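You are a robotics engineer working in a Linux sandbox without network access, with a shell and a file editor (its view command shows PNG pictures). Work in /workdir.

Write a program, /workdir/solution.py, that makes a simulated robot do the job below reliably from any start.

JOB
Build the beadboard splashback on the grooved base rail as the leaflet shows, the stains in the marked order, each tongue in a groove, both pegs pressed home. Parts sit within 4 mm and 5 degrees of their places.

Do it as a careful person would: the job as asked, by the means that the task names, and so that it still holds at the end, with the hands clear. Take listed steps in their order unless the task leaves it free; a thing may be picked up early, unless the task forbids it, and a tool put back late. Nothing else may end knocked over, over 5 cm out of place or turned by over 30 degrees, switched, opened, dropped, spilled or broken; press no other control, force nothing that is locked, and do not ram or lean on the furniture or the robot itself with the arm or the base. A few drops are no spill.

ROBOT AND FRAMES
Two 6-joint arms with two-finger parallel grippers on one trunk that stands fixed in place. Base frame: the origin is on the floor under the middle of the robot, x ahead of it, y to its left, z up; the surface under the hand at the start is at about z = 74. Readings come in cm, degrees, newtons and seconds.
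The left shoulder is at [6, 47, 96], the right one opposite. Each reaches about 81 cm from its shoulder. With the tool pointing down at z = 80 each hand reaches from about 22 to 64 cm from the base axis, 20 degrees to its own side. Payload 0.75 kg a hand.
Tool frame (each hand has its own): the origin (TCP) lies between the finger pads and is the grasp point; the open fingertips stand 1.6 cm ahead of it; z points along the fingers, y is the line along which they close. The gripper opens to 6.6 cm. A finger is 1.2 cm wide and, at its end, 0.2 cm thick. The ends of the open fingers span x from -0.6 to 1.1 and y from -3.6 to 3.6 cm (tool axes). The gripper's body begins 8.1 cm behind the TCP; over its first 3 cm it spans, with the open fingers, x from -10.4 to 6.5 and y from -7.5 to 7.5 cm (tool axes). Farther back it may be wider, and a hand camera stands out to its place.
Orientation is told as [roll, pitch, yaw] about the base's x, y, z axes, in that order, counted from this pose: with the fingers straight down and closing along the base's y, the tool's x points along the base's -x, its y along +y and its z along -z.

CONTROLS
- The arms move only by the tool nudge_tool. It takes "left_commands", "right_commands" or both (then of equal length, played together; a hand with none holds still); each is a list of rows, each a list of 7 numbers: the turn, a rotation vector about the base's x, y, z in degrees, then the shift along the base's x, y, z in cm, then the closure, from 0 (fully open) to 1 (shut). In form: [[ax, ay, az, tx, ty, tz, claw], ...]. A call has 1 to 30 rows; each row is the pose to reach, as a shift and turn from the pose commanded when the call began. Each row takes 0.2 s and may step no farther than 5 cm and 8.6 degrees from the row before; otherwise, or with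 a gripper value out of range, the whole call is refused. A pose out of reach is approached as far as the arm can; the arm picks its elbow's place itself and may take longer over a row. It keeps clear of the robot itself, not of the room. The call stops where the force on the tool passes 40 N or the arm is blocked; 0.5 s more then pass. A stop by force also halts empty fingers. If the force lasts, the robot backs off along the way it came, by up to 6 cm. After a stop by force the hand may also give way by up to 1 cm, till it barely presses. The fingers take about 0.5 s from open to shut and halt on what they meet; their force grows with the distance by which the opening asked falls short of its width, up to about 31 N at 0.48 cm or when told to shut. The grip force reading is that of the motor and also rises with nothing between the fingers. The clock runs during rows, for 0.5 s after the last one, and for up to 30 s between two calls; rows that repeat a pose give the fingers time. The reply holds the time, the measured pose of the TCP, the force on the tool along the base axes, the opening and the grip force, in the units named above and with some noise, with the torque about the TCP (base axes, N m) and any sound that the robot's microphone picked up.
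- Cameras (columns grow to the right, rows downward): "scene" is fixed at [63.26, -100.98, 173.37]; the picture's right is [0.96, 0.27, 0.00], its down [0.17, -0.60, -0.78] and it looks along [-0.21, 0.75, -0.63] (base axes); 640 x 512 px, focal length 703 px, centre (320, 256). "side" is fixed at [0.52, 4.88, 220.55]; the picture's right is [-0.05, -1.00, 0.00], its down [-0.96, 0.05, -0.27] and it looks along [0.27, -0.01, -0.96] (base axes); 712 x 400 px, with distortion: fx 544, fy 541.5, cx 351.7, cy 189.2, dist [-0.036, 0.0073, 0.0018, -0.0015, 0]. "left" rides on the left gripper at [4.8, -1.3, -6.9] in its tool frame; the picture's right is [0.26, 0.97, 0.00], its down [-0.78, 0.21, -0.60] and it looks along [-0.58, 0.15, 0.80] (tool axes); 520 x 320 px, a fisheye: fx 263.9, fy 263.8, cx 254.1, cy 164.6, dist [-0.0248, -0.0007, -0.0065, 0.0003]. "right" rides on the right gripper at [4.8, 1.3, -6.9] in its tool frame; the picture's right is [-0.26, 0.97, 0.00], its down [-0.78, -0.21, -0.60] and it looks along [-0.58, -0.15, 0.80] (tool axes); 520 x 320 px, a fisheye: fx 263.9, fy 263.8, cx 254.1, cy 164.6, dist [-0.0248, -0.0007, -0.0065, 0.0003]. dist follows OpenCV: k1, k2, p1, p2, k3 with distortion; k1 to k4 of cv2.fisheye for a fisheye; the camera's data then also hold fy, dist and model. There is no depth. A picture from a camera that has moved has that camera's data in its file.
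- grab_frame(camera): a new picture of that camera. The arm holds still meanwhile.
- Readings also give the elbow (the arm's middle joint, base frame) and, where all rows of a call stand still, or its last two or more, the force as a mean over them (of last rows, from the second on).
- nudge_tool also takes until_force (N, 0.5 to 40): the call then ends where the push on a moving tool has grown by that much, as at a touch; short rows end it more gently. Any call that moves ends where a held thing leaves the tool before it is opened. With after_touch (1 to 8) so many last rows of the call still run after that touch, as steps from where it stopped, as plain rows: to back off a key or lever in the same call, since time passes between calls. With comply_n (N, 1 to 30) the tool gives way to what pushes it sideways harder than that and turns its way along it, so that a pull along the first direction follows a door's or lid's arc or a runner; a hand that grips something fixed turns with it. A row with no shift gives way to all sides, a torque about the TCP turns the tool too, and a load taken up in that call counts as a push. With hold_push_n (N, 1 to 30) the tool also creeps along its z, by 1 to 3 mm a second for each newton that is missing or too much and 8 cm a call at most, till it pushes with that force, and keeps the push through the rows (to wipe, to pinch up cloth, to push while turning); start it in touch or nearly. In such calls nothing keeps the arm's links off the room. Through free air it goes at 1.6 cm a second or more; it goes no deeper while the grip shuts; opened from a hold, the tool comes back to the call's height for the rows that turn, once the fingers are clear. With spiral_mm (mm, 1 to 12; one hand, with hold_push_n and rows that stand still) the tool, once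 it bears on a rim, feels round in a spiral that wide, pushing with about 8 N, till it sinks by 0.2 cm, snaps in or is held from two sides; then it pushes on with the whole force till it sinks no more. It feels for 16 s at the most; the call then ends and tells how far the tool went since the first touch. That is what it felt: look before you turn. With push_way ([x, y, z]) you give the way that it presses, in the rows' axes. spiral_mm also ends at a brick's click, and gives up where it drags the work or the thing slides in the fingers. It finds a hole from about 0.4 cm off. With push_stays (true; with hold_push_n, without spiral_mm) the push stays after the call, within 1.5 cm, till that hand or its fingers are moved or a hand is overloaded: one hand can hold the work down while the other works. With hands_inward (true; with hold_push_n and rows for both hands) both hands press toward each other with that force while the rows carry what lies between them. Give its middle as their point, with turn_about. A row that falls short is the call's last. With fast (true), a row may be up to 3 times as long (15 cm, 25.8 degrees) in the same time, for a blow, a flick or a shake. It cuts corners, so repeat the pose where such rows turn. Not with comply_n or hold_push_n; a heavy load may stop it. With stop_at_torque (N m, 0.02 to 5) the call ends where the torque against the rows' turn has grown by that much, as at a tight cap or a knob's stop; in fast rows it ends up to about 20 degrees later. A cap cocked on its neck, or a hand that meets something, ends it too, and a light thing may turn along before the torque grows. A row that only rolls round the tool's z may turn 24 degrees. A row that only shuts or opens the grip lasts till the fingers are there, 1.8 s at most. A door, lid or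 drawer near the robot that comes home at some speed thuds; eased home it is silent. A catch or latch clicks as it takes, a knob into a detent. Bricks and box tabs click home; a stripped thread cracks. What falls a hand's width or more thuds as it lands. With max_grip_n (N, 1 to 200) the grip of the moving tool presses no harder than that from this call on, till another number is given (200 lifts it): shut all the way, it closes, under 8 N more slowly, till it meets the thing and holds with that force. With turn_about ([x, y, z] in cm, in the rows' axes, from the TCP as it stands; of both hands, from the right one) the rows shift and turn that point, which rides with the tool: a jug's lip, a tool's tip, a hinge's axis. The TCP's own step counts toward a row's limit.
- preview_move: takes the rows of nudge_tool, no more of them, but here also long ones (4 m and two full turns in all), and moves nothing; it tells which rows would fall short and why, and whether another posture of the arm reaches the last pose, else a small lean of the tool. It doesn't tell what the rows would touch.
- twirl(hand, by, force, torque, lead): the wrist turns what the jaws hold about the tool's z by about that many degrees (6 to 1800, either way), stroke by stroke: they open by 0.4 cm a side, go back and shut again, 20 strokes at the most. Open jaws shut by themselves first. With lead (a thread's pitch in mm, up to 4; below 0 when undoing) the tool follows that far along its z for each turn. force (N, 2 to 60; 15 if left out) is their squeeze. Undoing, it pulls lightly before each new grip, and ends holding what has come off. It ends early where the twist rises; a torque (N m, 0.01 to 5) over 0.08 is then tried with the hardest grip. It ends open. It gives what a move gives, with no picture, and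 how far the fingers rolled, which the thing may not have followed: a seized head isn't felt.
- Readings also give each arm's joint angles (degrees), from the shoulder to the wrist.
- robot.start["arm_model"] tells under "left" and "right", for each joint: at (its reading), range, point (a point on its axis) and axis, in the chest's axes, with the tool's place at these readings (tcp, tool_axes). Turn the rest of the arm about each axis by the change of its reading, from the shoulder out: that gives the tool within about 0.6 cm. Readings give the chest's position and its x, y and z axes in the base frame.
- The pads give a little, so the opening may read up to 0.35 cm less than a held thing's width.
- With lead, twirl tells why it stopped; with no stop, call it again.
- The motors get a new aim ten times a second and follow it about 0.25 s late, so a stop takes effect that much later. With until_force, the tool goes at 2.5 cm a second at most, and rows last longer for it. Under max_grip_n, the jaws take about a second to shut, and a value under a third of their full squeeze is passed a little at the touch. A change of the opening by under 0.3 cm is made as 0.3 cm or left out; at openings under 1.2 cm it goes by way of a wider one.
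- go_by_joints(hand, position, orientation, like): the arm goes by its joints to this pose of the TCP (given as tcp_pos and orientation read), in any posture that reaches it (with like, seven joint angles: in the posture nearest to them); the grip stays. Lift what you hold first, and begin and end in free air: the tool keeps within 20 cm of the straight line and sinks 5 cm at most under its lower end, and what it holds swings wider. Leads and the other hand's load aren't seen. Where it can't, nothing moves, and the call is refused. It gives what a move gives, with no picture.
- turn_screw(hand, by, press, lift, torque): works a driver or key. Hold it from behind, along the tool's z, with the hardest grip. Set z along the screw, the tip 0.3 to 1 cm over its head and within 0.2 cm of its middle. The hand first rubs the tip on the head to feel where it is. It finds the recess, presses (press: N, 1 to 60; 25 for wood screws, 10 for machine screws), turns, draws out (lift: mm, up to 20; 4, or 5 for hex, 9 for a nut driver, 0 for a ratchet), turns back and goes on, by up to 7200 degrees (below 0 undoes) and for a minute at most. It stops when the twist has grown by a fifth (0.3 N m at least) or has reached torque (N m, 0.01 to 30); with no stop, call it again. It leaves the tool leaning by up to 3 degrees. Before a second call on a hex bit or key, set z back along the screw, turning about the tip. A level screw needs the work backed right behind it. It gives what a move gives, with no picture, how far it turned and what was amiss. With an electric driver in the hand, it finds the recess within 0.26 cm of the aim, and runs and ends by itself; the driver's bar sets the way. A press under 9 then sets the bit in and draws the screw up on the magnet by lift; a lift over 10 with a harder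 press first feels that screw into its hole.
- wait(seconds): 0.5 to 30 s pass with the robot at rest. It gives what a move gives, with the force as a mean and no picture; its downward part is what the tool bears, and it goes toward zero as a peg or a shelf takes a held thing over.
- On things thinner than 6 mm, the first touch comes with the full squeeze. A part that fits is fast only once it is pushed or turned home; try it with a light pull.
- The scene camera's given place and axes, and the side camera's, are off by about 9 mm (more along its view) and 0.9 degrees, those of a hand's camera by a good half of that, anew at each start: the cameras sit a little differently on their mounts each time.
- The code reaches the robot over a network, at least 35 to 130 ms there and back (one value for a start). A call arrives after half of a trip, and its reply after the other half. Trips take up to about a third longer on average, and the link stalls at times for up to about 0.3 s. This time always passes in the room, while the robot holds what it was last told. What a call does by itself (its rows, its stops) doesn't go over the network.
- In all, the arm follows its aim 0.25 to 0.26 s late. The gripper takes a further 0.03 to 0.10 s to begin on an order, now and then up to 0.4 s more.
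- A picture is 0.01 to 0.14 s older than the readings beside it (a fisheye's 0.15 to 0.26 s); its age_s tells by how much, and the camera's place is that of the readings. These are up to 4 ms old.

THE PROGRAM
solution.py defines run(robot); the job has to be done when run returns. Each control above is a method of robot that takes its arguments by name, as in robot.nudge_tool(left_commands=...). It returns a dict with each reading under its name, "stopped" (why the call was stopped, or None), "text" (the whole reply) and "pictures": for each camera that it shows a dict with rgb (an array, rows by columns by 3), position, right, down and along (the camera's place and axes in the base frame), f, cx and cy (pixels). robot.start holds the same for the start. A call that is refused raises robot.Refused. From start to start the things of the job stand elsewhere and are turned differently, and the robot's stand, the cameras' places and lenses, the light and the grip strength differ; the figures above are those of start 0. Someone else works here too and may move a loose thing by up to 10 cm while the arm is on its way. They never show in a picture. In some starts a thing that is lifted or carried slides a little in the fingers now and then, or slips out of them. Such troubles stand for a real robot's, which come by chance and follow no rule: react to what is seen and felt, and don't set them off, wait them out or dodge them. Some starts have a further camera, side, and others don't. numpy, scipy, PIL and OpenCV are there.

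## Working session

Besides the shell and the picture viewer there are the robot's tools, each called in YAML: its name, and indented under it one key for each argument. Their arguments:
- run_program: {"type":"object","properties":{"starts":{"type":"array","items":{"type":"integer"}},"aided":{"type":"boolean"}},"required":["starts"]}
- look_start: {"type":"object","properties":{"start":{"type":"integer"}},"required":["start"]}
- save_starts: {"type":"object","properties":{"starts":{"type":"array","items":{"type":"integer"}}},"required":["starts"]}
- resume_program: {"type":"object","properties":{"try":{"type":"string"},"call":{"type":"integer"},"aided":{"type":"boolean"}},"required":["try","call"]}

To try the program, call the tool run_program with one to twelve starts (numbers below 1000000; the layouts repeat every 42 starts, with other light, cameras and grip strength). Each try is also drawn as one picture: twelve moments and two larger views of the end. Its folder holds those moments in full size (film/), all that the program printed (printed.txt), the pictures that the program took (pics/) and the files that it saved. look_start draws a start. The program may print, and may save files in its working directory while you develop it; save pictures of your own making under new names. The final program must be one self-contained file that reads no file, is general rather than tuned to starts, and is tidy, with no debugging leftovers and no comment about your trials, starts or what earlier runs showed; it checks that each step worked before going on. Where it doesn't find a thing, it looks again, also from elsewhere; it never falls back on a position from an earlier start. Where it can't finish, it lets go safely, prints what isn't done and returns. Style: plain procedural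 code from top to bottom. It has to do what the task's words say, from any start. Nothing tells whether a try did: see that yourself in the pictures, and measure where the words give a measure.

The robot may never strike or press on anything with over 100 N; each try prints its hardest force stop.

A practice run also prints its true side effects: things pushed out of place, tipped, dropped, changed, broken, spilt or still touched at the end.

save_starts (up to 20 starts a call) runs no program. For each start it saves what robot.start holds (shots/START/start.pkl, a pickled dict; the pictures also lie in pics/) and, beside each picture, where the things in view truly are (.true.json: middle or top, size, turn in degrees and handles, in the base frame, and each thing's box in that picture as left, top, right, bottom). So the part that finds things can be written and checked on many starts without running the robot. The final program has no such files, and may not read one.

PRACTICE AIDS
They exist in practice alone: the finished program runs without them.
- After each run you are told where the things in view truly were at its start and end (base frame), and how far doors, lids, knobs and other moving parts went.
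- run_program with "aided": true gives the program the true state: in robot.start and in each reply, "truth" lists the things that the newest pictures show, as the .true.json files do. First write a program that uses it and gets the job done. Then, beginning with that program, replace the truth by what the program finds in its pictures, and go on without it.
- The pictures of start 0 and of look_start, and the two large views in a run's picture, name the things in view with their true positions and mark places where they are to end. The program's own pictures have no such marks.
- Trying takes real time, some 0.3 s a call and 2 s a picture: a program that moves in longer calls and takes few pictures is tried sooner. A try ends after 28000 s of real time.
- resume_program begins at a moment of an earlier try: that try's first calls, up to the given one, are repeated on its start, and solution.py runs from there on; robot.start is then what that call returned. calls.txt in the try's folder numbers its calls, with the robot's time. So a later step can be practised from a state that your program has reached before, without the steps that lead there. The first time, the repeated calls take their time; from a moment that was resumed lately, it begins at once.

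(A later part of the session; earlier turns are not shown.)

```bash
cd /workdir; cat dev/expB.py; cat dev/full.py; for s in 0 17; do echo == $s; grep -n "DROP\|RESULT\|SETBACK\|Setback" runs/030_start$s/log.txt | head -50; done
```

```text
DEV.drop=False; DEV.rng=np.random.default_rng(int(_os.getcwd().split('start')[-1].split('_')[0]) if 'start' in _os.getcwd() else 0)
_travel=travel
def travel(arm,goal):
    if DEV.drop and arm.held and arm.held.kind!='peg':
        path=find_route(arm,goal)
        if path is not None and len(path)>8:
            DEV.drop=False; k=DEV.rng.integers(2,len(path)-2); glide([arm],[path[1:k+1]])
            say('DROP',_d(arm.held),arm.held.T[2,:3]); arm.opening=min(arm.width+.7,6.6); send([arm],[arm.aim[None]],True); time.sleep(1)
            say('  truth',truth_near(arm.held)); arm.opening=0; send([arm],[arm.aim[None]],True)
            return _travel(arm,goal)
    _travel(arm,goal)
TRIES=5
def build(open_steps):
    marks=take_stock(); state.things.sort(key=lambda thing:-thing.T[1,3]); out=[]
    attempt(stand_post,things_of('tongued post')[0],-1)
    index=0
    for n in range(8):
        stain=marks[n]; board=next_board(stain,n); DEV.drop=True
        try: attempt(set_board,board,index); index+=1; out.append('ok')
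        except GiveUp as e:
            out.append(str(e)[:30]); as_far_as_possible(free_hands); state.things=[t for t in state.things if t is not board]
        say('RESULT',out[-1])
        if DEV.t>1900 or sum(o!='ok' for o in out)>1: break
    print(out); DEV.bad=[]
logged('build')
import traceback as _tb
def _d(x):
    if hasattr(x,'kind'): return f'{x.kind}{"/"+x.stain if getattr(x,"stain",None) else ""}@{apply(inv(state.fixture.T),x.T[:3,3]).round(1)}'
    if hasattr(x,'shoulder'): return x.name
    if isinstance(x,list) and x and hasattr(x[0],'shoulder'): return '+'.join(a.name for a in x)
    return x if np.isscalar(x) else '.'
def logged(name):
    f=globals()[name]
    def g(*a,**k):
        say('>',name,*[_d(x) for x in a])
        try: return f(*a,**k)
        except Exception as e:
            if not getattr(e,'told',0): e.told=1; DEV.bad=getattr(DEV,'bad',[])+[f'{DEV.t:.0f}s {e}']; say('  !!',name,type(e).__name__,e,[f'{x.name}:{x.lineno}' for x in _tb.extract_tb(e.__traceback__)[1:]])
            raise
    g.__name__=name; globals()[name]=g
for _n in 'build free_hands stand_post set_board put_cap set_peg park_cap park_post park_peg sweep_peg rack_again search recover hand_over pick_up press_down push_board take_peg start_peg settle_groove settle_tongue lay_down set_aside put_down take_cap'.split(): logged(_n)
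_att=attempt
DEV.depth=0; DEV.step=0
def attempt(action,thing,*d):
    if DEV.depth==0: DEV.step+=1; save_state(f's{DEV.step:02d}')
    DEV.depth+=1
    try: return _att(action,thing,*d)
    finally: DEV.depth-=1
_stock=take_stock
def take_stock():
    m=_stock(); say('marks',m); say('things',*[_d(t)+':'+t.where for t in state.things]); state.marks=m; return m
_insp=inspect
def inspect(t,g,s):
    r=_insp(t,g,s); say('inspect',t.kind,np.array(r)); return r
_ttf=turn_to_fit
def turn_to_fit(*a): r=_ttf(*a); say('turned',r); return r
_ig=is_gone
def is_gone(s,t):
    r=_ig(s,t)
    if r: say('GONE',_d(t),dump(s,[t],'gone'))
    return r
_fot=find_on_table
def find_on_table(s,t,fallen=False):
    if fallen and t.kind!='peg' and len(s)<5:
        rb=state.robot; state.robot=None; _pk.dump((state,[vars(x) for x in s],[x is t for x in state.things].index(True)),open(f'search{DEV.n+1:03d}.pkl','wb')); state.robot=rb
    q=DEV.quiet; DEV.quiet=True; r=_fot(s,t,fallen); DEV.quiet=q; say('find',_d(t),r,t.T[2,:3],[dump(x,[t],'found') for x in nearest_shots(s,t,1)]); return r
_gs=groove_shade
def groove_shade(s,t,side):
    r=_gs(s,t,side); say('groove',side,r,dump(s,[t],'groove')); return r
_sf=set_fingers
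def set_fingers(arms,o):
    e=[gap(tool_pose(a),aimed_pose(a))*D6 for a in arms]; ch=arms[0].opening!=o; _sf(arms,o)
    if o==0 and ch and arms[0].width>.05: say('  shut',*e,[a.width for a in arms])
_fr=find_route
def find_route(arm,goal):
    p=_fr(arm,goal)
    if p is None: say('  no route',arm.name,arm.joints/DEG,goal/DEG,free_way(arm,np.array([arm.joints,goal])))
    else:
        c=free_way(arm,p)
        if c.min()<.4: say('  tight',arm.name,len(p),c[:12],c[-4:])
    return p
_fo=follow
def follow(arms,way,*a):
    r=_fo(arms,way,*a); say('  follow',r,*[gap(tool_pose(a)@a.grip,way[0])*D6 for a in arms],arms[0].wrench[:3]); return r
_fh=find_hole
def find_hole(s,n):
    r=_fh(s,n); say('  hole',apply(inv(n),r),[dump(x,[state.fixture,holders()[0].held],'hole') for x in s]); return r
_cu=come_up
def come_up(arm,T,way,*a):
    r=_cu(arm,T,way,*a); DEV.press=(T,way); say('  come_up',arm.name,f'{r:.2f}',arm.wrench[:3]); return r
_gl=glide
def glide(arms,paths,pace=3.5,touching=False):
    r=_gl(arms,paths,pace,touching)
    if __import__('sys')._getframe(1).f_code.co_name=='press_down': say('  press',gap(tool_pose(arms[0]),DEV.press[0])*D6,arms[0].wrench[:3])
    return r
_ri=rub_in
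def rub_in(arm,T,way,*a):
    _ri(arm,T,way,*a); say('  rub',gap(tool_pose(arm),T)[:3]@way,-arm.wrench[:3]@way)
_sa=steady_at
def steady_at(arm,T):
    r=_sa(arm,T); say('  steady',apply(arm.held.T,PEG_TIP)-apply(T,PEG_TIP),'aim',(r-T)[:3,3],'tilt',off_place(arm.held.T,T)[2]); return r
_pu=pick_up
def pick_up(arms,thing,grasps):
    if thing.kind=='peg':
        g=grasps[0]; c,x=g.G[:3,1],g.G[:3,0]
        say('  peggrasp',round(np.degrees(np.arctan2(abs(c[2]),abs(c[0])))),round(np.degrees(np.arcsin(abs(c[1])))),round(np.degrees(np.arcsin(x[1]))))
    _pu(arms,thing,grasps)
_run=run
def run(robot):
    t0=time.process_time()
    try: _run(Spy(robot))
    finally: say('end cpu',time.process_time()-t0,'rss',__import__('resource').getrusage(0).ru_maxrss//1024); print(str(getattr(DEV,'bad',[]))[:500])
== 0
39:[176s c78] DROP board/bare@[-11.8  -6.3  18.3] [-0. -0.  1.]
41:[180s c81]   !! set_board Setback the board slipped out of the fingers ['set_board:1800', 'lower_in:1680', 'hold_over:1669', 'carry_to:1638', 'travel:2567', 'send:821']
47:[209s c92]   !! settle_groove Setback the board is no longer where it was ['settle_groove:2205', 'look_closely:2197', 'confirm:1496']
53:[245s c101]   !! settle_groove Setback the board is no longer where it was ['settle_groove:2205', 'look_closely:2197', 'confirm:1496']
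81:[395s c156] RESULT ok
87:[414s c164] DROP board/honey@[-16.   -7.1  18.6] [-0.01 -0.    1.  ]
89:[417s c167]   !! set_board Setback the board slipped out of the fingers ['set_board:1800', 'lower_in:1680', 'hold_over:1669', 'carry_to:1638', 'travel:2567', 'send:821']
114:[559s c224] RESULT ok
120:[578s c232] DROP board/bare@[-17.4  -7.4  22.7] [ 0.01 -0.07  1.  ]
122:[581s c235]   !! set_board Setback the board slipped out of the fingers ['set_board:1800', 'lower_in:1680', 'hold_over:1669', 'carry_to:1638', 'travel:2567', 'send:821']
150:[775s c316] RESULT ok
156:[794s c324] DROP board/honey@[ 27.2 -12.4  17.6] [ 0.09 -0.07  0.99]
158:[798s c327]   !! set_board Setback the board slipped out of the fingers ['set_board:1800', 'lower_in:1680', 'hold_over:1669', 'carry_to:1638', 'travel:2567', 'send:821']
195:[968s c386]   !! set_board Setback a board does not go onto the tongue ['set_board:1807']
213:[1068s c418]   !! set_board Setback a board does not go onto the tongue ['set_board:1807']
231:[1162s c449]   !! set_board Setback a board does not go onto the tongue ['set_board:1807']
249:[1257s c480]   !! set_board Setback a board does not go onto the tongue ['set_board:1807']
251:[1257s c480] RESULT a board does not go onto the t
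257:[1277s c489] DROP board/walnut@[-21.4  -5.3  14.6] [ 0.03 -0.05  1.  ]
259:[1281s c492]   !! set_board Setback the board slipped out of the fingers ['set_board:1800', 'lower_in:1680', 'hold_over:1669', 'carry_to:1638', 'travel:2567', 'send:821']
268:[1319s c506]   !! set_board Setback no grasp brings the board to its place ['set_board:1800', 'fetch:1622', 'choose_pick:1443']
280:[1371s c518]   !! set_board Setback no grasp brings the board to its place ['set_board:1800', 'fetch:1622', 'choose_pick:1443']
289:[1413s c527]   !! set_board Setback no grasp brings the board to its place ['set_board:1800', 'fetch:1622', 'choose_pick:1443']
301:[1464s c539]   !! set_board Setback no grasp brings the board to its place ['set_board:1800', 'fetch:1622', 'choose_pick:1443']
303:[1464s c539] RESULT no grasp brings the board to i
== 17
10:[72s c28]   !! settle_groove Setback the grooved post is no longer where it was ['settle_groove:2205', 'look_closely:2197', 'confirm:1496']
48:[191s c77]   !! stand_post Setback the tongued post does not stand upright in its mortise ['stand_post:1762']
69:[258s c107] DROP board/bare@[-12.7  -7.   18.2] [-0.01  0.    1.  ]
71:[261s c110]   !! set_board Setback the board slipped out of the fingers ['set_board:1800', 'lower_in:1680', 'hold_over:1669', 'carry_to:1638', 'travel:2567', 'send:821']
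92:[365s c153] RESULT ok
98:[384s c162] DROP board/honey@[-6.6 -7.2 18.2] [-0. -0.  1.]
100:[388s c165]   !! set_board Setback the board slipped out of the fingers ['set_board:1800', 'lower_in:1680', 'hold_over:1669', 'carry_to:1638', 'travel:2567', 'send:821']
125:[532s c223] RESULT ok
131:[557s c232] DROP board/bare@[-38.2  -2.1  20. ] [ 0. -0.  1.]
133:[560s c235]   !! set_board Setback the board slipped out of the fingers ['set_board:1800', 'lower_in:1680', 'hold_over:1669', 'carry_to:1638', 'travel:2567', 'send:821']
157:[635s c267]   !! set_board Setback a board does not go onto the tongue ['set_board:1807']
178:[694s c292]   !! set_board Setback a board does not go onto the tongue ['set_board:1807']
199:[752s c317]   !! set_board Setback a board does not go onto the tongue ['set_board:1807']
220:[812s c342]   !! set_board Setback a board does not go onto the tongue ['set_board:1807']
222:[812s c342] RESULT a board does not go onto the t
228:[831s c351] DROP board/honey@[ 27.5 -17.3  20.3] [-0.08  0.06  0.99]
230:[834s c354]   !! set_board Setback the board slipped out of the fingers ['set_board:1800', 'lower_in:1680', 'hold_over:1669', 'carry_to:1638', 'travel:2567', 'send:821']
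240:[872s c368]   !! settle_groove Setback the board is no longer where it was ['settle_groove:2205', 'look_closely:2197', 'confirm:1496']
263:[970s c407] RESULT ok
269:[989s c416] DROP board/walnut@[-15.6  -4.2  15.2] [ 0.02 -0.04  1.  ]
271:[993s c419]   !! set_board Setback the board slipped out of the fingers ['set_board:1800', 'lower_in:1680', 'hold_over:1669', 'carry_to:1638', 'travel:2567', 'send:821']
294:[1110s c464] RESULT ok
300:[1129s c473] DROP board/walnut@[20.  0. 19.] [-0.02 -0.02  1.  ]
302:[1133s c476]   !! set_board Setback the board slipped out of the fingers ['set_board:1800', 'lower_in:1680', 'hold_over:1669', 'carry_to:1638', 'travel:2567', 'send:821']
310:[1175s c490]   !! push_board Setback a board jams in the slot ['push_board:1788']
320:[1210s c499] RESULT ok
326:[1231s c508] DROP board/honey@[15.5 -2.7 20.3] [ 0.05 -0.04  1.  ]
328:[1236s c511]   !! set_board Setback the board slipped out of the fingers ['set_board:1800', 'lower_in:1680', 'hold_over:1669', 'carry_to:1638', 'travel:2567', 'send:821']
359:[1419s c577] RESULT ok
365:[1436s c586] DROP board/bare@[26.  -2.7 15.6] [ 0.02 -0.01  1.  ]
367:[1440s c589]   !! set_board Setback the board slipped out of the fingers ['set_board:1800', 'lower_in:1680', 'hold_over:1669', 'carry_to:1638', 'travel:2567', 'send:821']
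396:[1639s c668] RESULT ok
```

```bash
cd /workdir; sed -n 156,196p runs/030_start0/log.txt | cut -c1-200; echo ======; sed -n 131,160p runs/030_start17/log.txt | cut -c1-200; cat dev/v2.py
```

```text
[794s c324] DROP board/honey@[ 27.2 -12.4  17.6] [ 0.09 -0.07  0.99]
[796s c326]   truth (array([33.41, -8.12,  8.5 ]), -89.0, 2)
[798s c327]   !! set_board Setback the board slipped out of the fingers ['set_board:1800', 'lower_in:1680', 'hold_over:1669', 'carry_to:1638', 'travel:2567', 'send:821']
[798s c327] > recover
[802s c329] > search board/honey@[ 27.2 -12.4  17.7]
[816s c336] find board/honey@[ 35.4 -10.4   5.6] True [ 0.93 -0.37  0.01] [78]
[816s c336] > settle_groove board/honey@[ 35.4 -10.4   5.6]
[827s c338] fit board table [79] 0.95 L85 [0.13 0.1  0.14 0.17 0.14 1.05]
[827s c338] groove 1.0 -1.152051 80
[837s c341] fit board table [81] 0.94 L67 [-0.37 -0.05 -0.08 -0.71 -0.56 -0.78]
[837s c341] groove -1.0 -0.09647703 82
[841s c342] > set_board board/honey@[ 35.3 -10.4   5.4] 3
[841s c342] > pick_up right board/honey@[ 35.3 -10.4   5.4] .
[848s c345] fit board table [83] 1.00 L48 [ 0.04  0.01 -0.09  0.45  0.55  0.83]
[854s c348]   shut [-0.14 -0.01  0.01 -0.01  0.1   0.08] [1.09]
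[855s c349]   tight right 135 [ 0.01  0.05 -0.04  0.03 -0.04  0.05  0.1   0.11  0.23  0.21  0.38  0.7 ] [2.79 2.39 2.   2.  ]
[875s c354] fit board hand [84, 85] 0.77 L151 [ 0.3   0.03 -0.1  -0.32 -0.57 -0.41]
[875s c354] fit board hand [86, 87] 0.78 L151 [ 0.3   0.03 -0.1  -0.33 -0.58 -0.43]
[875s c354] fit board hand [88, 89] 0.75 L150 [ 0.3   0.03 -0.11 -0.32 -0.55 -0.43]
[882s c358]   follow True [ 0.14  0.03  0.09  0.11 -0.25  0.25] [2.2 0.7 2.9]
[882s c359] fit board hand [90] 0.96 L73 [-0.05 -0.13  0.02 -0.88  0.26 -0.63]
[886s c361] > push_board board/honey@[-5.2  0.  10.6] . 2.4 0.5
[900s c365]   come_up right 0.18 [-7.6 -7.4  3.9]
[906s c366]   rub 0.8288253596343566 9.88800806948129
[916s c370] fit board panel [91] 0.62 L69 [ 0.49  0.04 -0.01 -0.19  0.14  0.  ]
[916s c370] fit board panel [92] 0.90 L62 [ 0.46  0.23 -0.32 -1.62 -0.52 -0.1 ]
[916s c370] inspect board [ 0.52 -0.32  1.7 ]
[916s c370] > push_board board/honey@[-6.   0.2 10.3] . 2.8 0.8
[925s c373]   come_up right 0.10 [-7.1 -6.6  4.9]
[932s c374]   rub 1.2169995676630694 -3.375599280483996
[942s c378] fit board panel [93] 0.66 L70 [ 0.48  0.06 -0.01 -0.33  0.05 -0.  ]
[942s c378] fit board panel [94] 0.89 L63 [ 0.44  0.25 -0.3  -1.74 -0.51 -0.11]
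[942s c378] inspect board [ 0.51 -0.3   1.82]
[942s c378] > push_board board/honey@[-6.1  0.2 10.3] . 3.2 0.4
[951s c381]   come_up right 0.03 [-7.7 -7.6  4.2]
[958s c382]   rub 1.3245897338384869 13.680634581322256
[968s c386] fit board panel [95] 0.63 L70 [ 0.47  0.04  0.   -0.24  0.1   0.  ]
[968s c386] fit board panel [96] 0.89 L68 [ 0.44  0.23 -0.28 -1.62 -0.46 -0.1 ]
[968s c386] inspect board [ 0.49 -0.28  1.69]
[968s c386]   !! set_board Setback a board does not go onto the tongue ['set_board:1807']
[968s c386] > recover
======
[557s c232] DROP board/bare@[-38.2  -2.1  20. ] [ 0. -0.  1.]
[558s c234]   truth (array([-38.48,  -1.75,  11.  ]), -90.0, 0)
[560s c235]   !! set_board Setback the board slipped out of the fingers ['set_board:1800', 'lower_in:1680', 'hold_over:1669', 'carry_to:1638', 'travel:2567', 'send:821']
[560s c235] > recover
[564s c237] > search board/bare@[-38.2  -2.1  20.2]
[576s c242] fit board panel [71, 72] 0.59 L167 [ 0.71 -0.12 -0.02  0.7  -0.3  -0.  ]
[576s c242] fit board panel [73, 74] 0.67 L167 [ 0.79  0.12 -0.11 -0.85 -0.04 -0.02]
[580s c243] > set_board board/bare@[-37.4   0.1  10.5] 2
[580s c243] > push_board board/bare@[-37.4   0.1  10.5] . 2.4 0.5
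[587s c246]   come_up left 0.00 [ 6.7 -9.5 -6.3]
[594s c247]   rub 2.349934158367156 7.558472031878264
[599s c251] fit board panel [75] 0.57 L90 [ 0.51  0.03  0.03 -0.16  0.16  0.  ]
[599s c251] fit board panel [76] 0.60 L92 [ 0.51  0.1   0.33 -0.67 -0.09  0.  ]
[599s c251] inspect board [0.51 0.03 0.23]
[599s c251] > push_board board/bare@[-10.4   0.   10.6] . 2.8 0.8
[605s c254]   come_up left -0.08 [ 5.6 -9.3 -6.2]
[611s c255]   rub 2.965587352762955 6.556523918801504
[617s c259] fit board panel [77] 0.55 L90 [ 0.51  0.02 -0.01 -0.13  0.43  0.  ]
[617s c259] fit board panel [78] 0.61 L93 [ 0.53  0.1   0.4  -0.69 -0.24  0.  ]
[617s c259] inspect board [0.54 0.4  0.73]
[617s c259] > push_board board/bare@[-10.4   0.1  11. ] . 3.2 0.4
[623s c262]   come_up left 0.05 [ 6.8 -9.4 -6. ]
[630s c263]   rub 3.2896296656714537 7.455191356860032
[635s c267] fit board panel [79] 0.55 L90 [ 0.54  0.01  0.03 -0.05  0.1   0.  ]
[635s c267] fit board panel [80] 0.56 L93 [ 0.54  0.05  0.43 -0.37 -0.11  0.  ]
[635s c267] inspect board [0.54 0.03 0.12]
[635s c267]   !! set_board Setback a board does not go onto the tongue ['set_board:1807']
[635s c267] > recover
[639s c268] > set_board board/bare@[-10.4   0.   10.6] 2
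[639s c268] > push_board board/bare@[-10.4   0.   10.6] . 2.4 0.5
import sys,cv2,numpy as np,glob
ims=[]
for a in sys.argv[3:]:
    r,rest=a.split('/'); s,n=rest.split(':'); im=cv2.imread(f'/workdir/runs/{int(r):03d}_start{s}/f{int(n):03d}.jpg'); cv2.putText(im,a,(5,40),0,.6,(0,255,255),1,cv2.LINE_AA); ims.append(im)
c=int(sys.argv[1]); sc=float(sys.argv[2])
while len(ims)%c: ims.append(ims[0]*0)
m=np.vstack([np.hstack(ims[i:i+c]) for i in range(0,len(ims),c)]); cv2.imwrite('/workdir/v/m.png',cv2.resize(m,None,fx=sc,fy=sc,interpolation=cv2.INTER_AREA))
```

```bash
cd /workdir; python3 dev/v2.py 3 0.9 30/0:78 30/0:80 30/0:82 30/0:83 30/0:88 30/0:89 30/0:90 30/0:92
```

```text
(no output)
```

View /workdir/v/m.png

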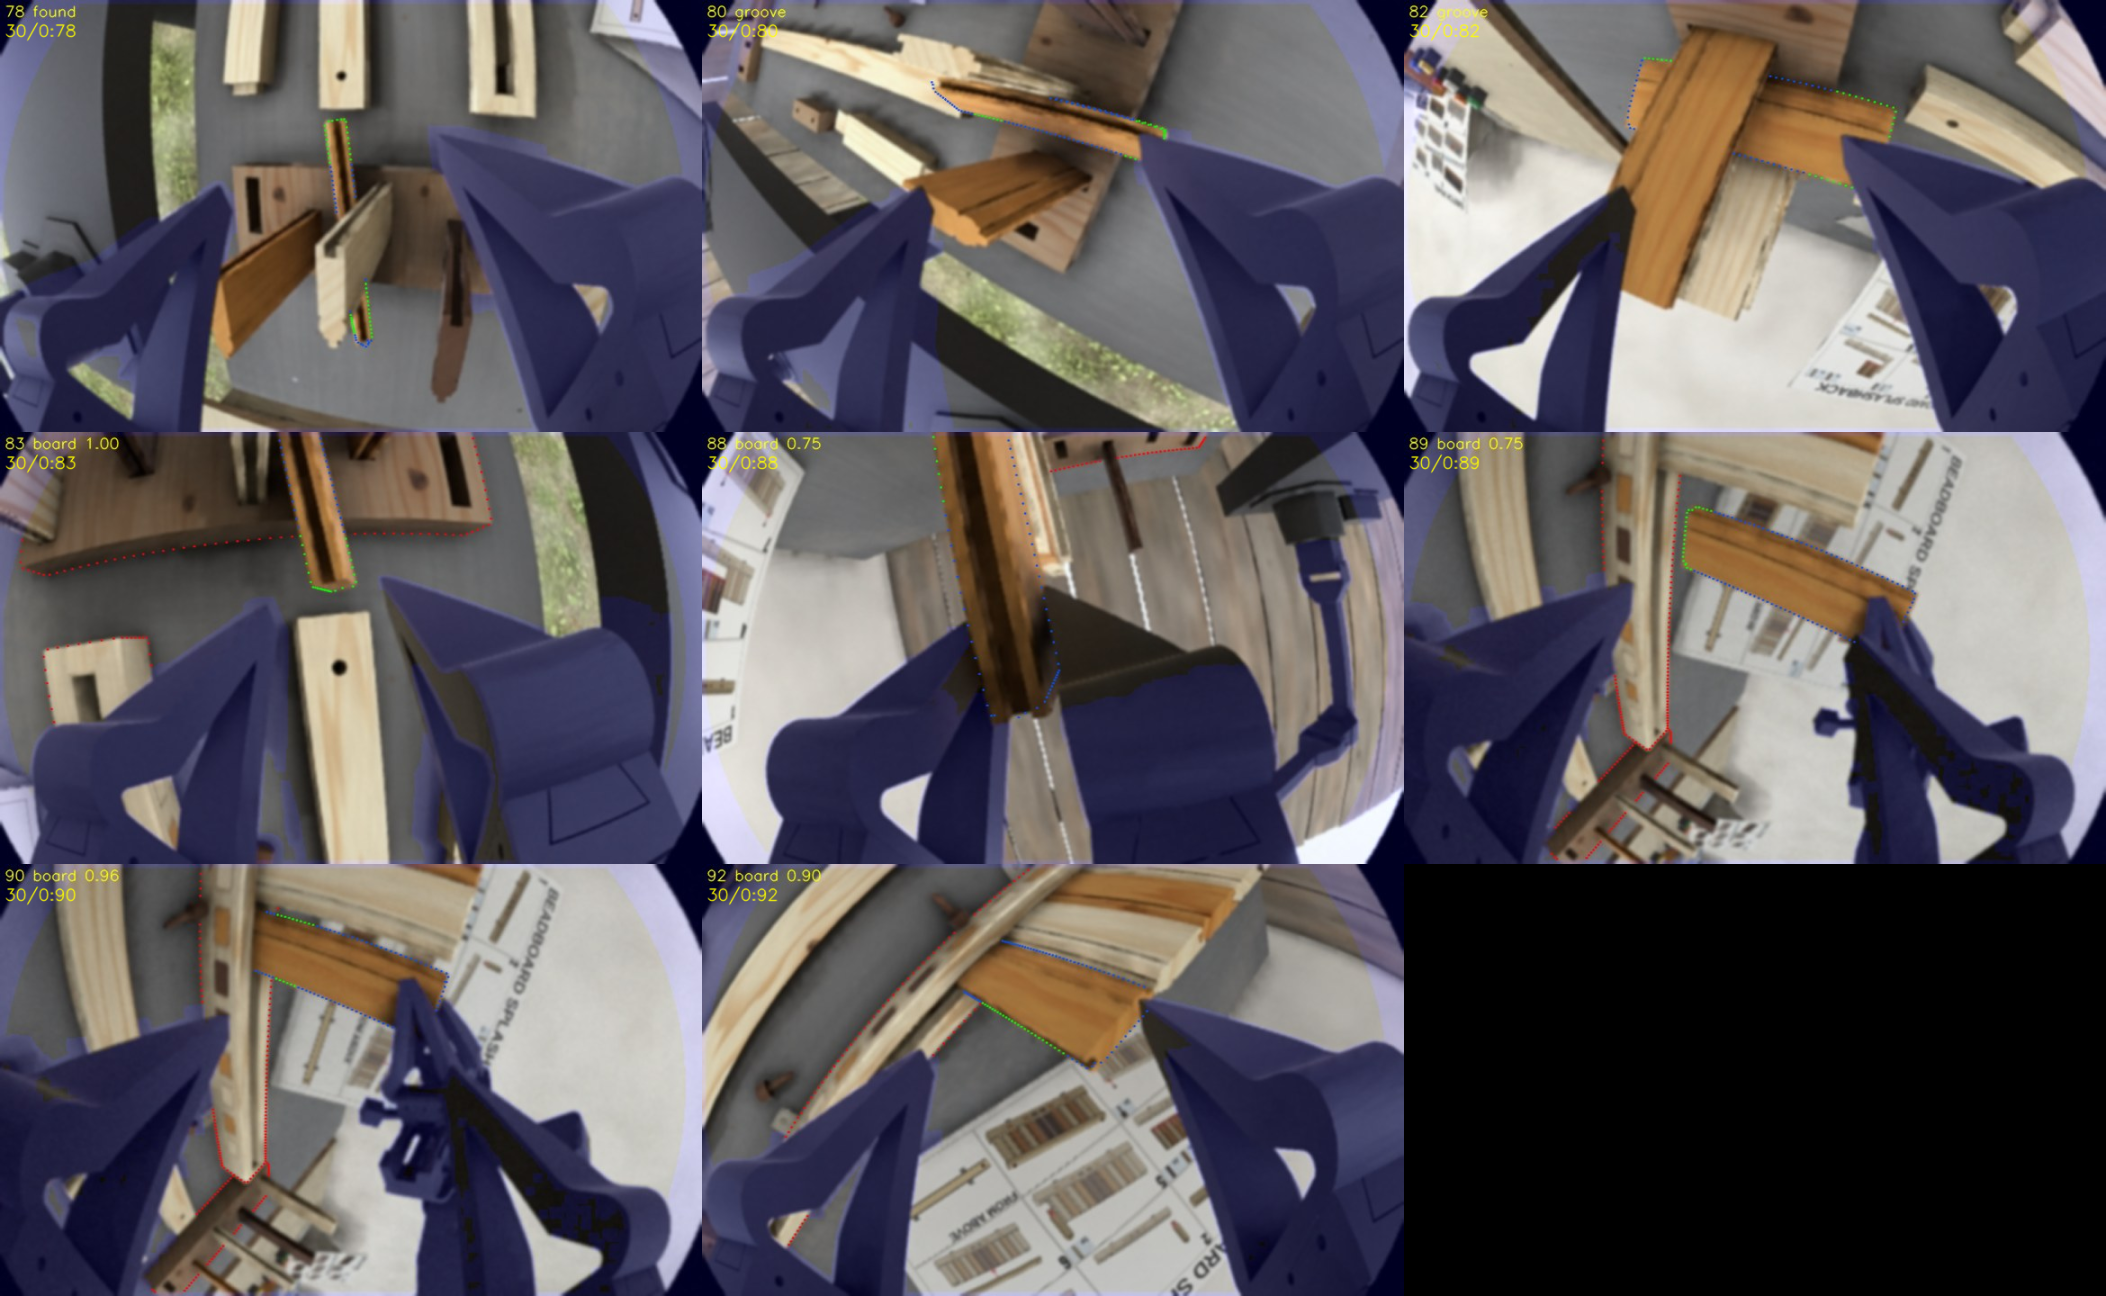

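```bash
cd /workdir; for s in 0 2 5 8 10 24 33; do echo == $s; awk '/DROP/{buf=""} {if ($0 ~ /DROP|truth|find |!!|RESULT/) buf=buf "\n" substr($0,1,135)} /RESULT/{if ($0 !~ /RESULT ok/) print buf}' runs/030_start$s/log.txt | grep -v "slipped out" | sed 's/\[.set_board.*//; s/!! set_board Setback//' | awk 'NR<40' | uniq -f2 | cut -c1-120; done
```

```text
== 0

[794s c324] DROP board/honey@[ 27.2 -12.4  17.6] [ 0.09 -0.07  0.99]
[796s c326]   truth (array([33.41, -8.12,  8.5 ]), -89.0, 2)
[816s c336] find board/honey@[ 35.4 -10.4   5.6] True [ 0.93 -0.37  0.01] [78]
[968s c386]    a board does not go onto the tongue 
[1257s c480] RESULT a board does not go onto the t

[1277s c489] DROP board/walnut@[-21.4  -5.3  14.6] [ 0.03 -0.05  1.  ]
[1278s c491]   truth (array([-20.77,   0.31,  10.6 ]), -90.0, 0)
[1299s c502] find board/walnut@[-2.8 -6.6  0.6] True [-0. -1. -0.] [107]
[1319s c506]    no grasp brings the board to its place 
[1344s c512] find board/walnut@[-2.9 -6.5  0.6] True [-0. -1. -0.] [111]
[1371s c518]    no grasp brings the board to its place 
[1395s c524] find board/walnut@[-2.9 -6.5  0.6] True [-0. -1.  0.] [118]
[1413s c527]    no grasp brings the board to its place 
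[1436s c533] find board/walnut@[-2.9 -6.5  0.6] True [ 0. -1. -0.] [122]
[1464s c539]    no grasp brings the board to its place 
[1464s c539] RESULT no grasp brings the board to i
== 2

[648s c272] DROP board/bare@[-30.5  -4.5  16. ] [-0.01  0.05  1.  ]
[650s c274]   truth (array([-36.06,  -9.26,   8.5 ]), -90.0, 0)
[667s c284] find board/bare@[-17.2  -4.8   2.4] True [-1.    0.01 -0.  ] [97]
[686s c288]    no grasp brings the board to its place 
[709s c294] find board/bare@[-17.2  -3.1   1.9] True [ 0.61 -0.79 -0.05] [101]
[728s c299]    no grasp brings the board to its place 
[751s c305] find board/bare@[-17.1  -3.4  -0.7] True [ 0.65 -0.76 -0.  ] [107]
[773s c311]    no grasp brings the board to its place 
[794s c317] find board/bare@[-17.1  -3.4  -0.6] True [ 0.66 -0.76 -0.01] [112]
[817s c323]    no grasp brings the board to its place 
[817s c323] RESULT no grasp brings the board to i

[842s c331] DROP board/honey@[25.4 -9.7 20.7] [-0.06  0.07  1.  ]
[843s c333]   truth (array([34.94, -9.75,  8.5 ]), -90.0, 0)
[865s c343] find board/honey@[-18.1  -4.1   1.2] True [ 0.63 -0.78 -0.01] [119]
[896s c351]    no grasp brings the board to its place 
[918s c357] find board/honey@[-17.3  -3.1  -0.3] True [-0.66  0.75 -0.  ] [126]
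[940s c362]    no grasp brings the board to its place 
[963s c368] find board/honey@[-17.   -3.4  -0.6] True [ 0.67 -0.74 -0.01] [131]
[987s c374]    no grasp brings the board to its place 
[1009s c380] find board/honey@[-17.1  -3.7   0.1] True [ 0.65 -0.76 -0.01] [138]
[1031s c386]    no grasp brings the board to its place 
[1031s c386] RESULT no grasp brings the board to i
== 5

[221s c94] DROP board/bare@[-14.7  -6.8  17.9] [-0.01 -0.    1.  ]
[222s c96]   truth (array([-12.8 ,  -8.11,   8.  ]), -91.0, 0)
[246s c107] find board/bare@[ -7.2 -13.    3.4] True [ 0.04 -1.    0.04] [26]
[357s c161]   !! set_board Refused row 16 steps farther than a row can; nothing moved 
[367s c163]   !! hand_over Setback the right arm finds no free way ['hand_over:1612', 'look_at:994', 'travel:2569', 'tra
[367s c163]   !! recover Setback the right arm finds no free way ['recover:2269', 'rest:870', 'travel:2569', 'travel:863
[493s c208] RESULT the right arm finds no free wa

[1071s c456] DROP board/walnut@[21.3 -1.5 18.7] [-0.02 -0.05  1.  ]
[1072s c458]   truth (array([11.5 , -1.39,  6.8 ]), 172.0, 90)
[1113s c474] find board/walnut@[-5.9  4.1  0.7] True [-0.06  1.    0.  ] [137]
[1124s c476]   !! settle_groove Setback the board is no longer where it was ['settle_groove:2205', 'look_closely:2197', 
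[1143s c483] find board/walnut@[ 32.6 -33.6   0.3] True [-1.    0.06  0.01] [139]
[1157s c487]   !! settle_groove Setback the board is no longer where it was ['settle_groove:2205', 'look_closely:2197', 
[1176s c494] find board/walnut@[-1.5 12.6  1.8] False [-0.88  0.48 -0.05] [144]
[1233s c520] find board/walnut@[-47.7 -20.4   1. ] True [0.92 0.39 0.01] [145]
[1247s c522]   !! settle_groove Setback the board is no longer where it was ['settle_groove:2205', 'look_closely:2197', 
[1251s c523]   !! search Setback the left camera finds no place to look from ['search:2239', 'look_at:994', 'viewpoint:9
[1251s c523] RESULT the left camera finds no place
== 8

[642s c260] DROP board/bare@[-33.6  -2.7  27. ] [-0.    0.01  1.  ]
[644s c262]   truth (array([-34.37,  -2.52,  10.8 ]), -108.0, 16)
[684s c281] find board/bare@[-31.1 -30.8   1.6] False [-0.68  0.73  0.  ] [70]
[734s c306] find board/bare@[-43.9  27.6   0.2] False [-1.   -0.01  0.  ] [71]
[734s c306]   !! search Setback the board is nowhere to be seen ['search:2241']
[760s c313] find board/bare@[ 5.7 13.2  0.2] False [-1. -0.  0.] [72]
[811s c338] find board/bare@[-63.1   3.7   0.2] False [-1.   -0.02  0.  ] [73]
[811s c338]   !! search Setback the board is nowhere to be seen ['search:2241']
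[834s c345] find board/bare@[22.3 23.7  0.2] False [-1. -0. -0.] [74]
[886s c370] find board/bare@[-51.7  41.8   0.6] False [-1.    0.05 -0.03] [75]
[886s c370]   !! search Setback the board is nowhere to be seen ['search:2241']
[913s c377] find board/bare@[50.7 16.7  0.2] False [-1.  0.  0.] [76]
[967s c402] find board/bare@[-48.  -29.9   0.2] False [-1.    0.01  0.  ] [77]
[967s c402]   !! search Setback the board is nowhere to be seen ['search:2241']
[967s c402] RESULT the board is nowhere to be see

[998s c411] DROP board/honey@[ 5.9  0.2 16. ] [0. 0. 1.]
[999s c413]   truth (array([13.6 , 10.04,  0.6 ]), -169.0, 90)
[1029s c427] find board/honey@[13.2  6.8  0.6] True [-0. -1. -0.] [83]
[1050s c432]    no grasp brings the board to its place 
[1080s c439] find board/honey@[13.2  6.8  0.6] True [-0. -1.  0.] [88]
[1101s c444]    no grasp brings the board to its place 
[1131s c451] find board/honey@[13.2  6.8  0.6] True [-0. -1.  0.] [93]
[1153s c456]    no grasp brings the board to its place 
[1182s c463] find board/honey@[13.2  6.8  0.6] True [ 0. -1.  0.] [100]
[1204s c468]    no grasp brings the board to its place 
[1204s c468] RESULT no grasp brings the board to i
== 10

[945s c366] DROP board/walnut@[ -9.4 -12.5  29.9] [0.57 0.17 0.8 ]
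[946s c368]   truth (array([-10.87,  -1.67,  10.6 ]), -90.0, 180)
[972s c378] find board/walnut@[-17.7  -7.4   0.2] True [0.06 1.   0.  ] [100]
[1006s c386]    no grasp brings the board to its place 
[1027s c392] find board/walnut@[-17.5  -7.3   0.6] True [-0. -1. -0.] [105]
[1044s c395]    no grasp brings the board to its place 
[1065s c401] find board/walnut@[-17.5  -7.3   0.6] True [-0. -1. -0.] [109]
[1083s c404]    no grasp brings the board to its place 
[1104s c410] find board/walnut@[-17.5  -7.3   0.6] True [-0. -1. -0.] [113]
[1121s c413]    no grasp brings the board to its place 
[1121s c413] RESULT no grasp brings the board to i
== 24

[214s c91] DROP board/bare@[-21.9  -7.9  16. ] [-0.02 -0.01  1.  ]
[215s c93]   truth (array([-28.63,  -4.68,   3.9 ]), -6.0, 71)
[234s c103] find board/bare@[-29.6  -5.8   3.9] True [ 0.26 -0.91  0.33] [33]
[254s c107]    no grasp brings the board to its place 
[275s c113] find board/bare@[-29.5  -5.8   3.9] True [ 0.25 -0.91  0.33] [37]
[298s c117]    no grasp brings the board to its place 
[317s c123] find board/bare@[-29.5  -5.8   4. ] True [-0.1   0.94  0.34] [41]
[341s c129]    no grasp brings the board to its place 
[360s c135] find board/bare@[-29.5  -5.8   3.9] True [-0.08  0.94  0.34] [48]
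[385s c141]    no grasp brings the board to its place 
[385s c141] RESULT no grasp brings the board to i

[407s c149] DROP board/honey@[-27.1 -11.1  15.6] [-0.03 -0.    1.  ]
[408s c151]   truth (array([-29.16,  -9.79,   9.9 ]), -105.0, 17)
[427s c161] find board/honey@[-29.6  -5.8   3.9] True [ 0.25 -0.91  0.33] [56]
[451s c165]    no grasp brings the board to its place 
[471s c171] find board/honey@[-29.5  -5.8   4. ] True [-0.08  0.93  0.35] [60]
[497s c177]    no grasp brings the board to its place 
[515s c183] find board/honey@[-29.5  -5.8   3.9] True [-0.07  0.94  0.34] [67]
[540s c189]    no grasp brings the board to its place 
[559s c195] find board/honey@[-29.5  -5.8   3.9] True [-0.08 -0.93 -0.35] [74]
[585s c201]    no grasp brings the board to its place 
[585s c201] RESULT no grasp brings the board to i
== 33

[176s c78] DROP board/bare@[-14.8  -2.9  16.8] [-0. -0.  1.]
[177s c80]   truth (array([-15.22,  -5.52,   8.3 ]), -89.0, 1)
[212s c95] find board/bare@[3.3 7.8 0.8] True [ 0.07 -1.    0.01] [31]
[224s c97]   !! settle_groove Setback the board is no longer where it was ['settle_groove:2205', 'look_closely:2197', 'c
[242s c104] find board/bare@[-48.3  -5.    0.7] True [-0. -1. -0.] [33]
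[251s c106]   !! settle_groove Setback the board is no longer where it was ['settle_groove:2205', 'look_closely:2197', '
[274s c114] find board/bare@[ -7.5 -30.3   0.1] False [-1.  0. -0.] [35]
[330s c139] find board/bare@[-44.5  33.    0.4] False [-1.   -0.01 -0.01] [36]
[330s c139]   !! search Setback the board is nowhere to be seen ['search:2241']
[357s c147] find board/bare@[48.4 12.7  0.2] False [-1. -0.  0.] [37]
[412s c172] find board/bare@[ 26.1 -38.   -0.1] True [-0.34  0.93  0.12] [38]
[426s c174]   !! settle_groove Setback the board is no longer where it was ['settle_groove:2205', 'look_closely:2197', '
[426s c174] RESULT the board is no longer where i

[446s c183] DROP board/honey@[-23.6  -9.2  17.4] [-0.01 -0.    1.  ]
[447s c185]   truth (array([-24.01,  -6.61,   7.9 ]), -90.0, 15)
[466s c195] find board/honey@[-20.1  -4.3   5.8] False [-0.37  0.74  0.56] [41]
[520s c220] find board/honey@[-19.   -3.4   4. ] False [-0.29  0.81  0.51] [42]
[520s c220]   !! search Setback the board is nowhere to be seen ['search:2241']
[548s c227] find board/honey@[-21.8  -1.9   6.2] False [-0.59  0.45  0.67] [43]
[600s c252] find board/honey@[-18.9  -3.4   3.5] False [-0.84  0.23  0.49] [44]
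[600s c252]   !! search Setback the board is nowhere to be seen ['search:2241']
[631s c260] find board/honey@[-22.1  -2.5   6.7] True [0.26 0.43 0.86] [45]
[647s c264]   !! settle_groove Setback the board is no longer where it was ['settle_groove:2205', 'look_closely:2197', '
[663s c270] find board/honey@[-20.1  -2.6   5.1] False [-0.7  -0.39 -0.6 ] [51]
[717s c295] find board/honey@[-19.4  -3.5   4.4] False [-0.79  0.09  0.61] [52]
[717s c295]   !! search Setback the board is nowhere to be seen ['search:2241']
[717s c295] RESULT the board is nowhere to be see
```

```bash
cd /workdir; python3 dev/v2.py 3 0.75 30/0:107 30/2:97 30/2:101 30/5:137 30/8:70 30/8:83 30/10:105 30/24:33 30/33:31 30/33:41 30/33:45 30/5:26; sed -n '/221s c94/,/493s c208/p' runs/030_start5/log.txt | cut -c1-220 | sed -n 12,50p
```

```text
[276s c113] > set_board board/bare@[ -7.5 -13.1   2.8] 0
[276s c113] > pick_up left board/bare@[ -7.5 -13.1   2.8] .
[282s c116] fit board table [31] 0.95 L67 [-0.12 -0.19  0.25  0.12  0.26 -0.07]
[287s c119]   shut [-0.02 -0.09 -0.01 -0.18  0.25  0.01] [4.76]
[306s c125] fit board hand [32, 33] 0.52 L179 [-0.07 -0.05 -0.18 -0.87 -0.03  0.38]
[306s c125] fit board hand [34, 35] 0.54 L176 [-0.07 -0.05 -0.22 -0.89 -0.02  0.49]
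[306s c125] fit board hand [36, 37] 0.51 L178 [-0.07 -0.05 -0.23 -0.87 -0.04  0.47]
[311s c128]   follow False [ 0.36 -0.08  1.82 -0.27 -1.24 -0.01] [-6.5  4.7  9.8]
[311s c129] fit board hand [38] 0.73 L127 [ 0.02  0.79  0.02 -1.31  0.09 -0.04]
[311s c129] fit board hand [39] 0.74 L128 [ 0.01  0.8   0.03 -1.31  0.06 -0.11]
[311s c129] fit board hand [40] 0.75 L128 [ 0.01  0.81  0.58 -1.26  0.11 -0.03]
[320s c134] fit board hand [41, 42] 0.55 L164 [-0.01 -0.29  0.03 -1.32 -0.25  0.13]
[320s c134] fit board hand [43, 44] 0.70 L159 [ 0.05 -0.63  0.38 -0.29  0.14 -0.29]
[320s c134] fit board hand [45, 46] 0.68 L158 [ 0.03 -0.66 -0.77 -0.95  0.57 -0.22]
[326s c137]   follow False [ 0.32 -0.16  2.22  0.03 -1.28  0.31] [-6.9  6.4  9.8]
[326s c138] fit board hand [47] 0.87 L92 [ 0.01  0.24 -0.3  -0.89  0.08 -0.01]
[339s c144] fit board hand [48, 49] 0.70 L115 [-0.   -0.22  0.01 -0.63  0.48 -0.21]
[339s c144] fit board hand [50, 51] 0.71 L113 [-0.   -0.23  0.02 -0.71  0.53 -0.24]
[339s c144] fit board hand [52, 53] 0.71 L113 [-0.01 -0.23  0.02 -0.72  0.55 -0.27]
[344s c147]   follow False [ 0.47  0.11  1.94 -0.18 -1.34  0.26] [-5.1  3.6  8.7]
[344s c148] fit board hand [54] 1.00 L45 [-0.03  0.38 -0.   -2.86 -0.27 -0.2 ]
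[349s c153] fit board hand [55, 56] 0.86 L104 [ 0.07 -0.24  0.01  0.22  0.37 -0.4 ]
[354s c156]   follow False [ 0.25  0.16  1.73 -0.39 -0.88  0.71] [-6.9  4.8  7.8]
[354s c157] fit board hand [57] 0.82 L48 [-0.    0.3   0.01 -2.54  0.12 -0.25]
[357s c161]   !! set_board Refused row 16 steps farther than a row can; nothing moved ['set_board:1800', 'lower_in:1680', 'hold_over:1671', 'watch:1655', 'look_at:994', 'travel:2569', 'travel:864', 'glide:2539', 'glide:8
[357s c161] > recover
[357s c161] > set_aside board/bare@[-15.9   0.1  15.6]
[357s c161] > rack_again board/bare@[-15.9   0.1  15.6]
[357s c161] > hand_over left . .
[367s c163]   no route right [  67.58   47.7    86.24 -143.06   47.93  -85.55] [  38.64    5.46   58.53   12.65   90.87 -113.43] [3. 3.]
[367s c163]   no route right [  67.58   47.7    86.24 -143.06   47.93  -85.55] [18. -8. 85.  0. 85.  0.] [3. 3.]
[367s c163]   !! hand_over Setback the right arm finds no free way ['hand_over:1612', 'look_at:994', 'travel:2569', 'travel:863']
[367s c163] > recover
[367s c163]   no route right [  67.58   47.7    86.24 -143.06   47.93  -85.55] [18. -8. 85.  0. 85.  0.] [3. 3.]
[367s c163]   no route right [  67.58   47.7    86.24 -143.06   47.93  -85.55] [18. -8. 85.  0. 85.  0.] [3. 3.]
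[367s c163]   !! recover Setback the right arm finds no free way ['recover:2269', 'rest:870', 'travel:2569', 'travel:863']
[367s c163] > recover
[367s c163]   no route right [  67.58   47.7    86.24 -143.06   47.93  -85.55] [18. -8. 85.  0. 85.  0.] [3. 3.]
[367s c163]   no route right [  67.58   47.7    86.24 -143.06   47.93  -85.55] [18. -8. 85.  0. 85.  0.] [3. 3.]
```

View /workdir/v/m.png

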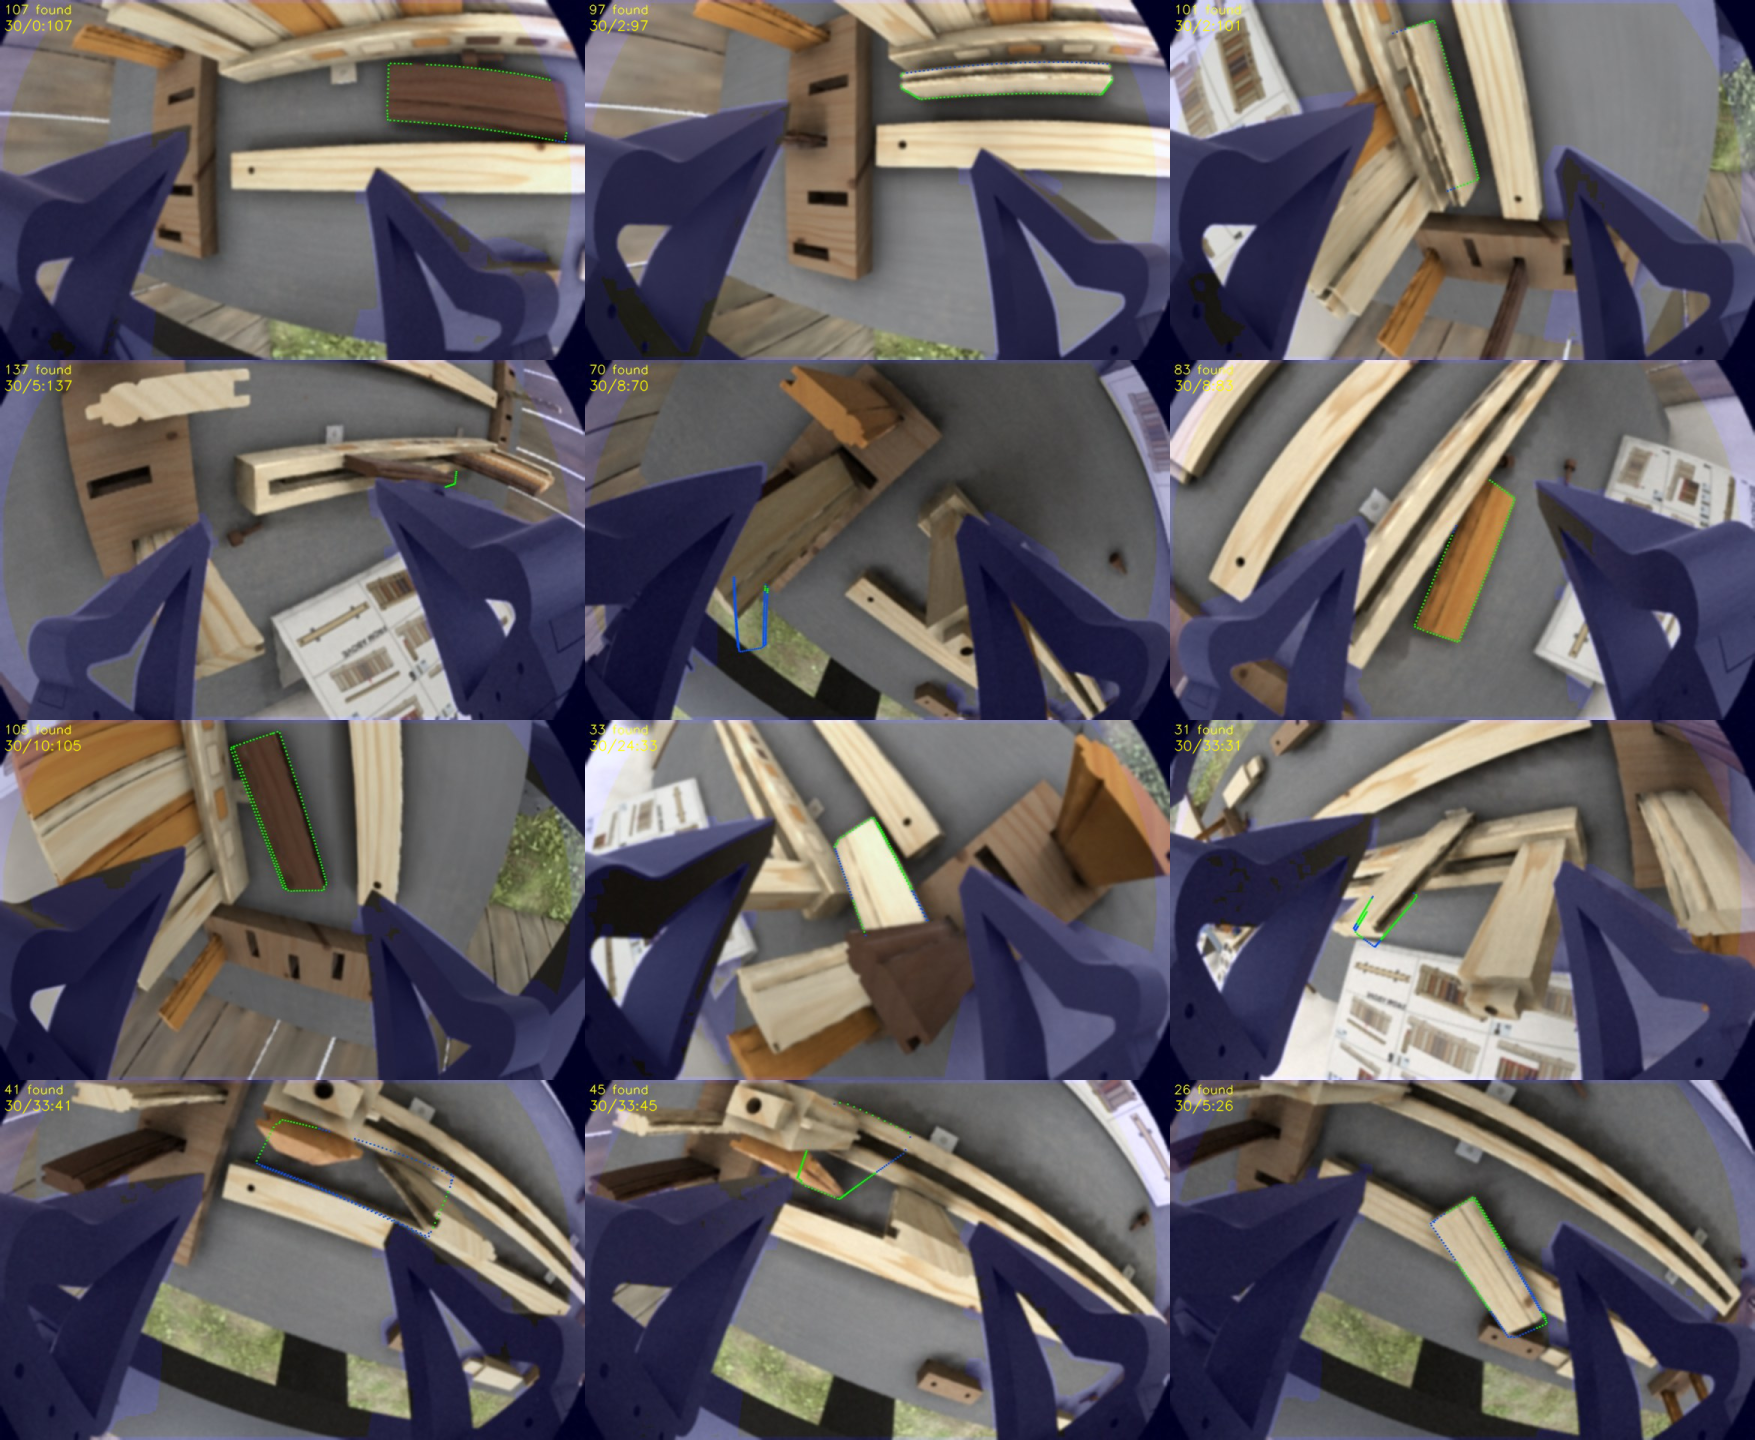

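```bash
cd /workdir; for d in runs/0[012]*; do f=$d/log.txt; [ -f $f ] && grep -B3 -A3 "slipped out" $f | grep -v "fit \|recover" | cut -c1-170 | sed "s|^|${d#runs/} |" ; done | grep -v "^029\|^02[6]" | head -70
```

```text
021_start3 [392s c173] > pick_up right board/honey@[ 34.5 -19.7   8.5] .
021_start3 [406s c180] STOP stopped in row 5 (right hand): the held thing left the tool; the commanded pose is now the measured one
021_start3 [406s c180]   !! pick_up Setback the board slipped out of the fingers ['pick_up:1440', 'straight:856', 'glide:817', 'send:795']
021_start3 [413s c183] > search board/honey@[ 34.5 -19.7  13.1]
021_start3 [425s c189] find board/honey@[ 30.7 -26.1   0.6] False [46]
025_start50 [1820s c786] > set_peg peg@[-24.1   0.3  23.7]
025_start50 [1820s c786] > start_peg peg@[-24.1   0.3  23.7] left
025_start50 [1825s c787] STOP stopped in row 16 (left hand): the held thing left the tool; the commanded pose is now the measured one
025_start50 [1825s c787]   !! start_peg Setback the peg slipped out of the fingers ['start_peg:1792', 'carry_to:1542', 'travel:852', 'glide:831', 'send:809']
025_start50 [1829s c789] > search peg@[-30.2  -7.6  21.4]
025_start50 [1853s c798] find peg@[-25.6  -9.8   0.8] False [164]
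028_start92 [734s c291]   shut [ 0.24  0.34  0.51 -0.09 -0.28  0.33] [1.26]
028_start92 [738s c293] STOP stopped in row 6 (left hand): the held thing left the tool; the commanded pose is now the measured one
028_start92 [738s c293]   !! lay_down Setback the peg slipped out of the fingers ['lay_down:1983', 'carry_to:1579', 'travel:864', 'glide:2478', 'glide:843', 'send:821']
028_start92 [741s c295] > search peg@[-3.4  1.3  8.5]
028_start92 [754s c302] find peg@[-1.1 11.   0.8] True [90]
```

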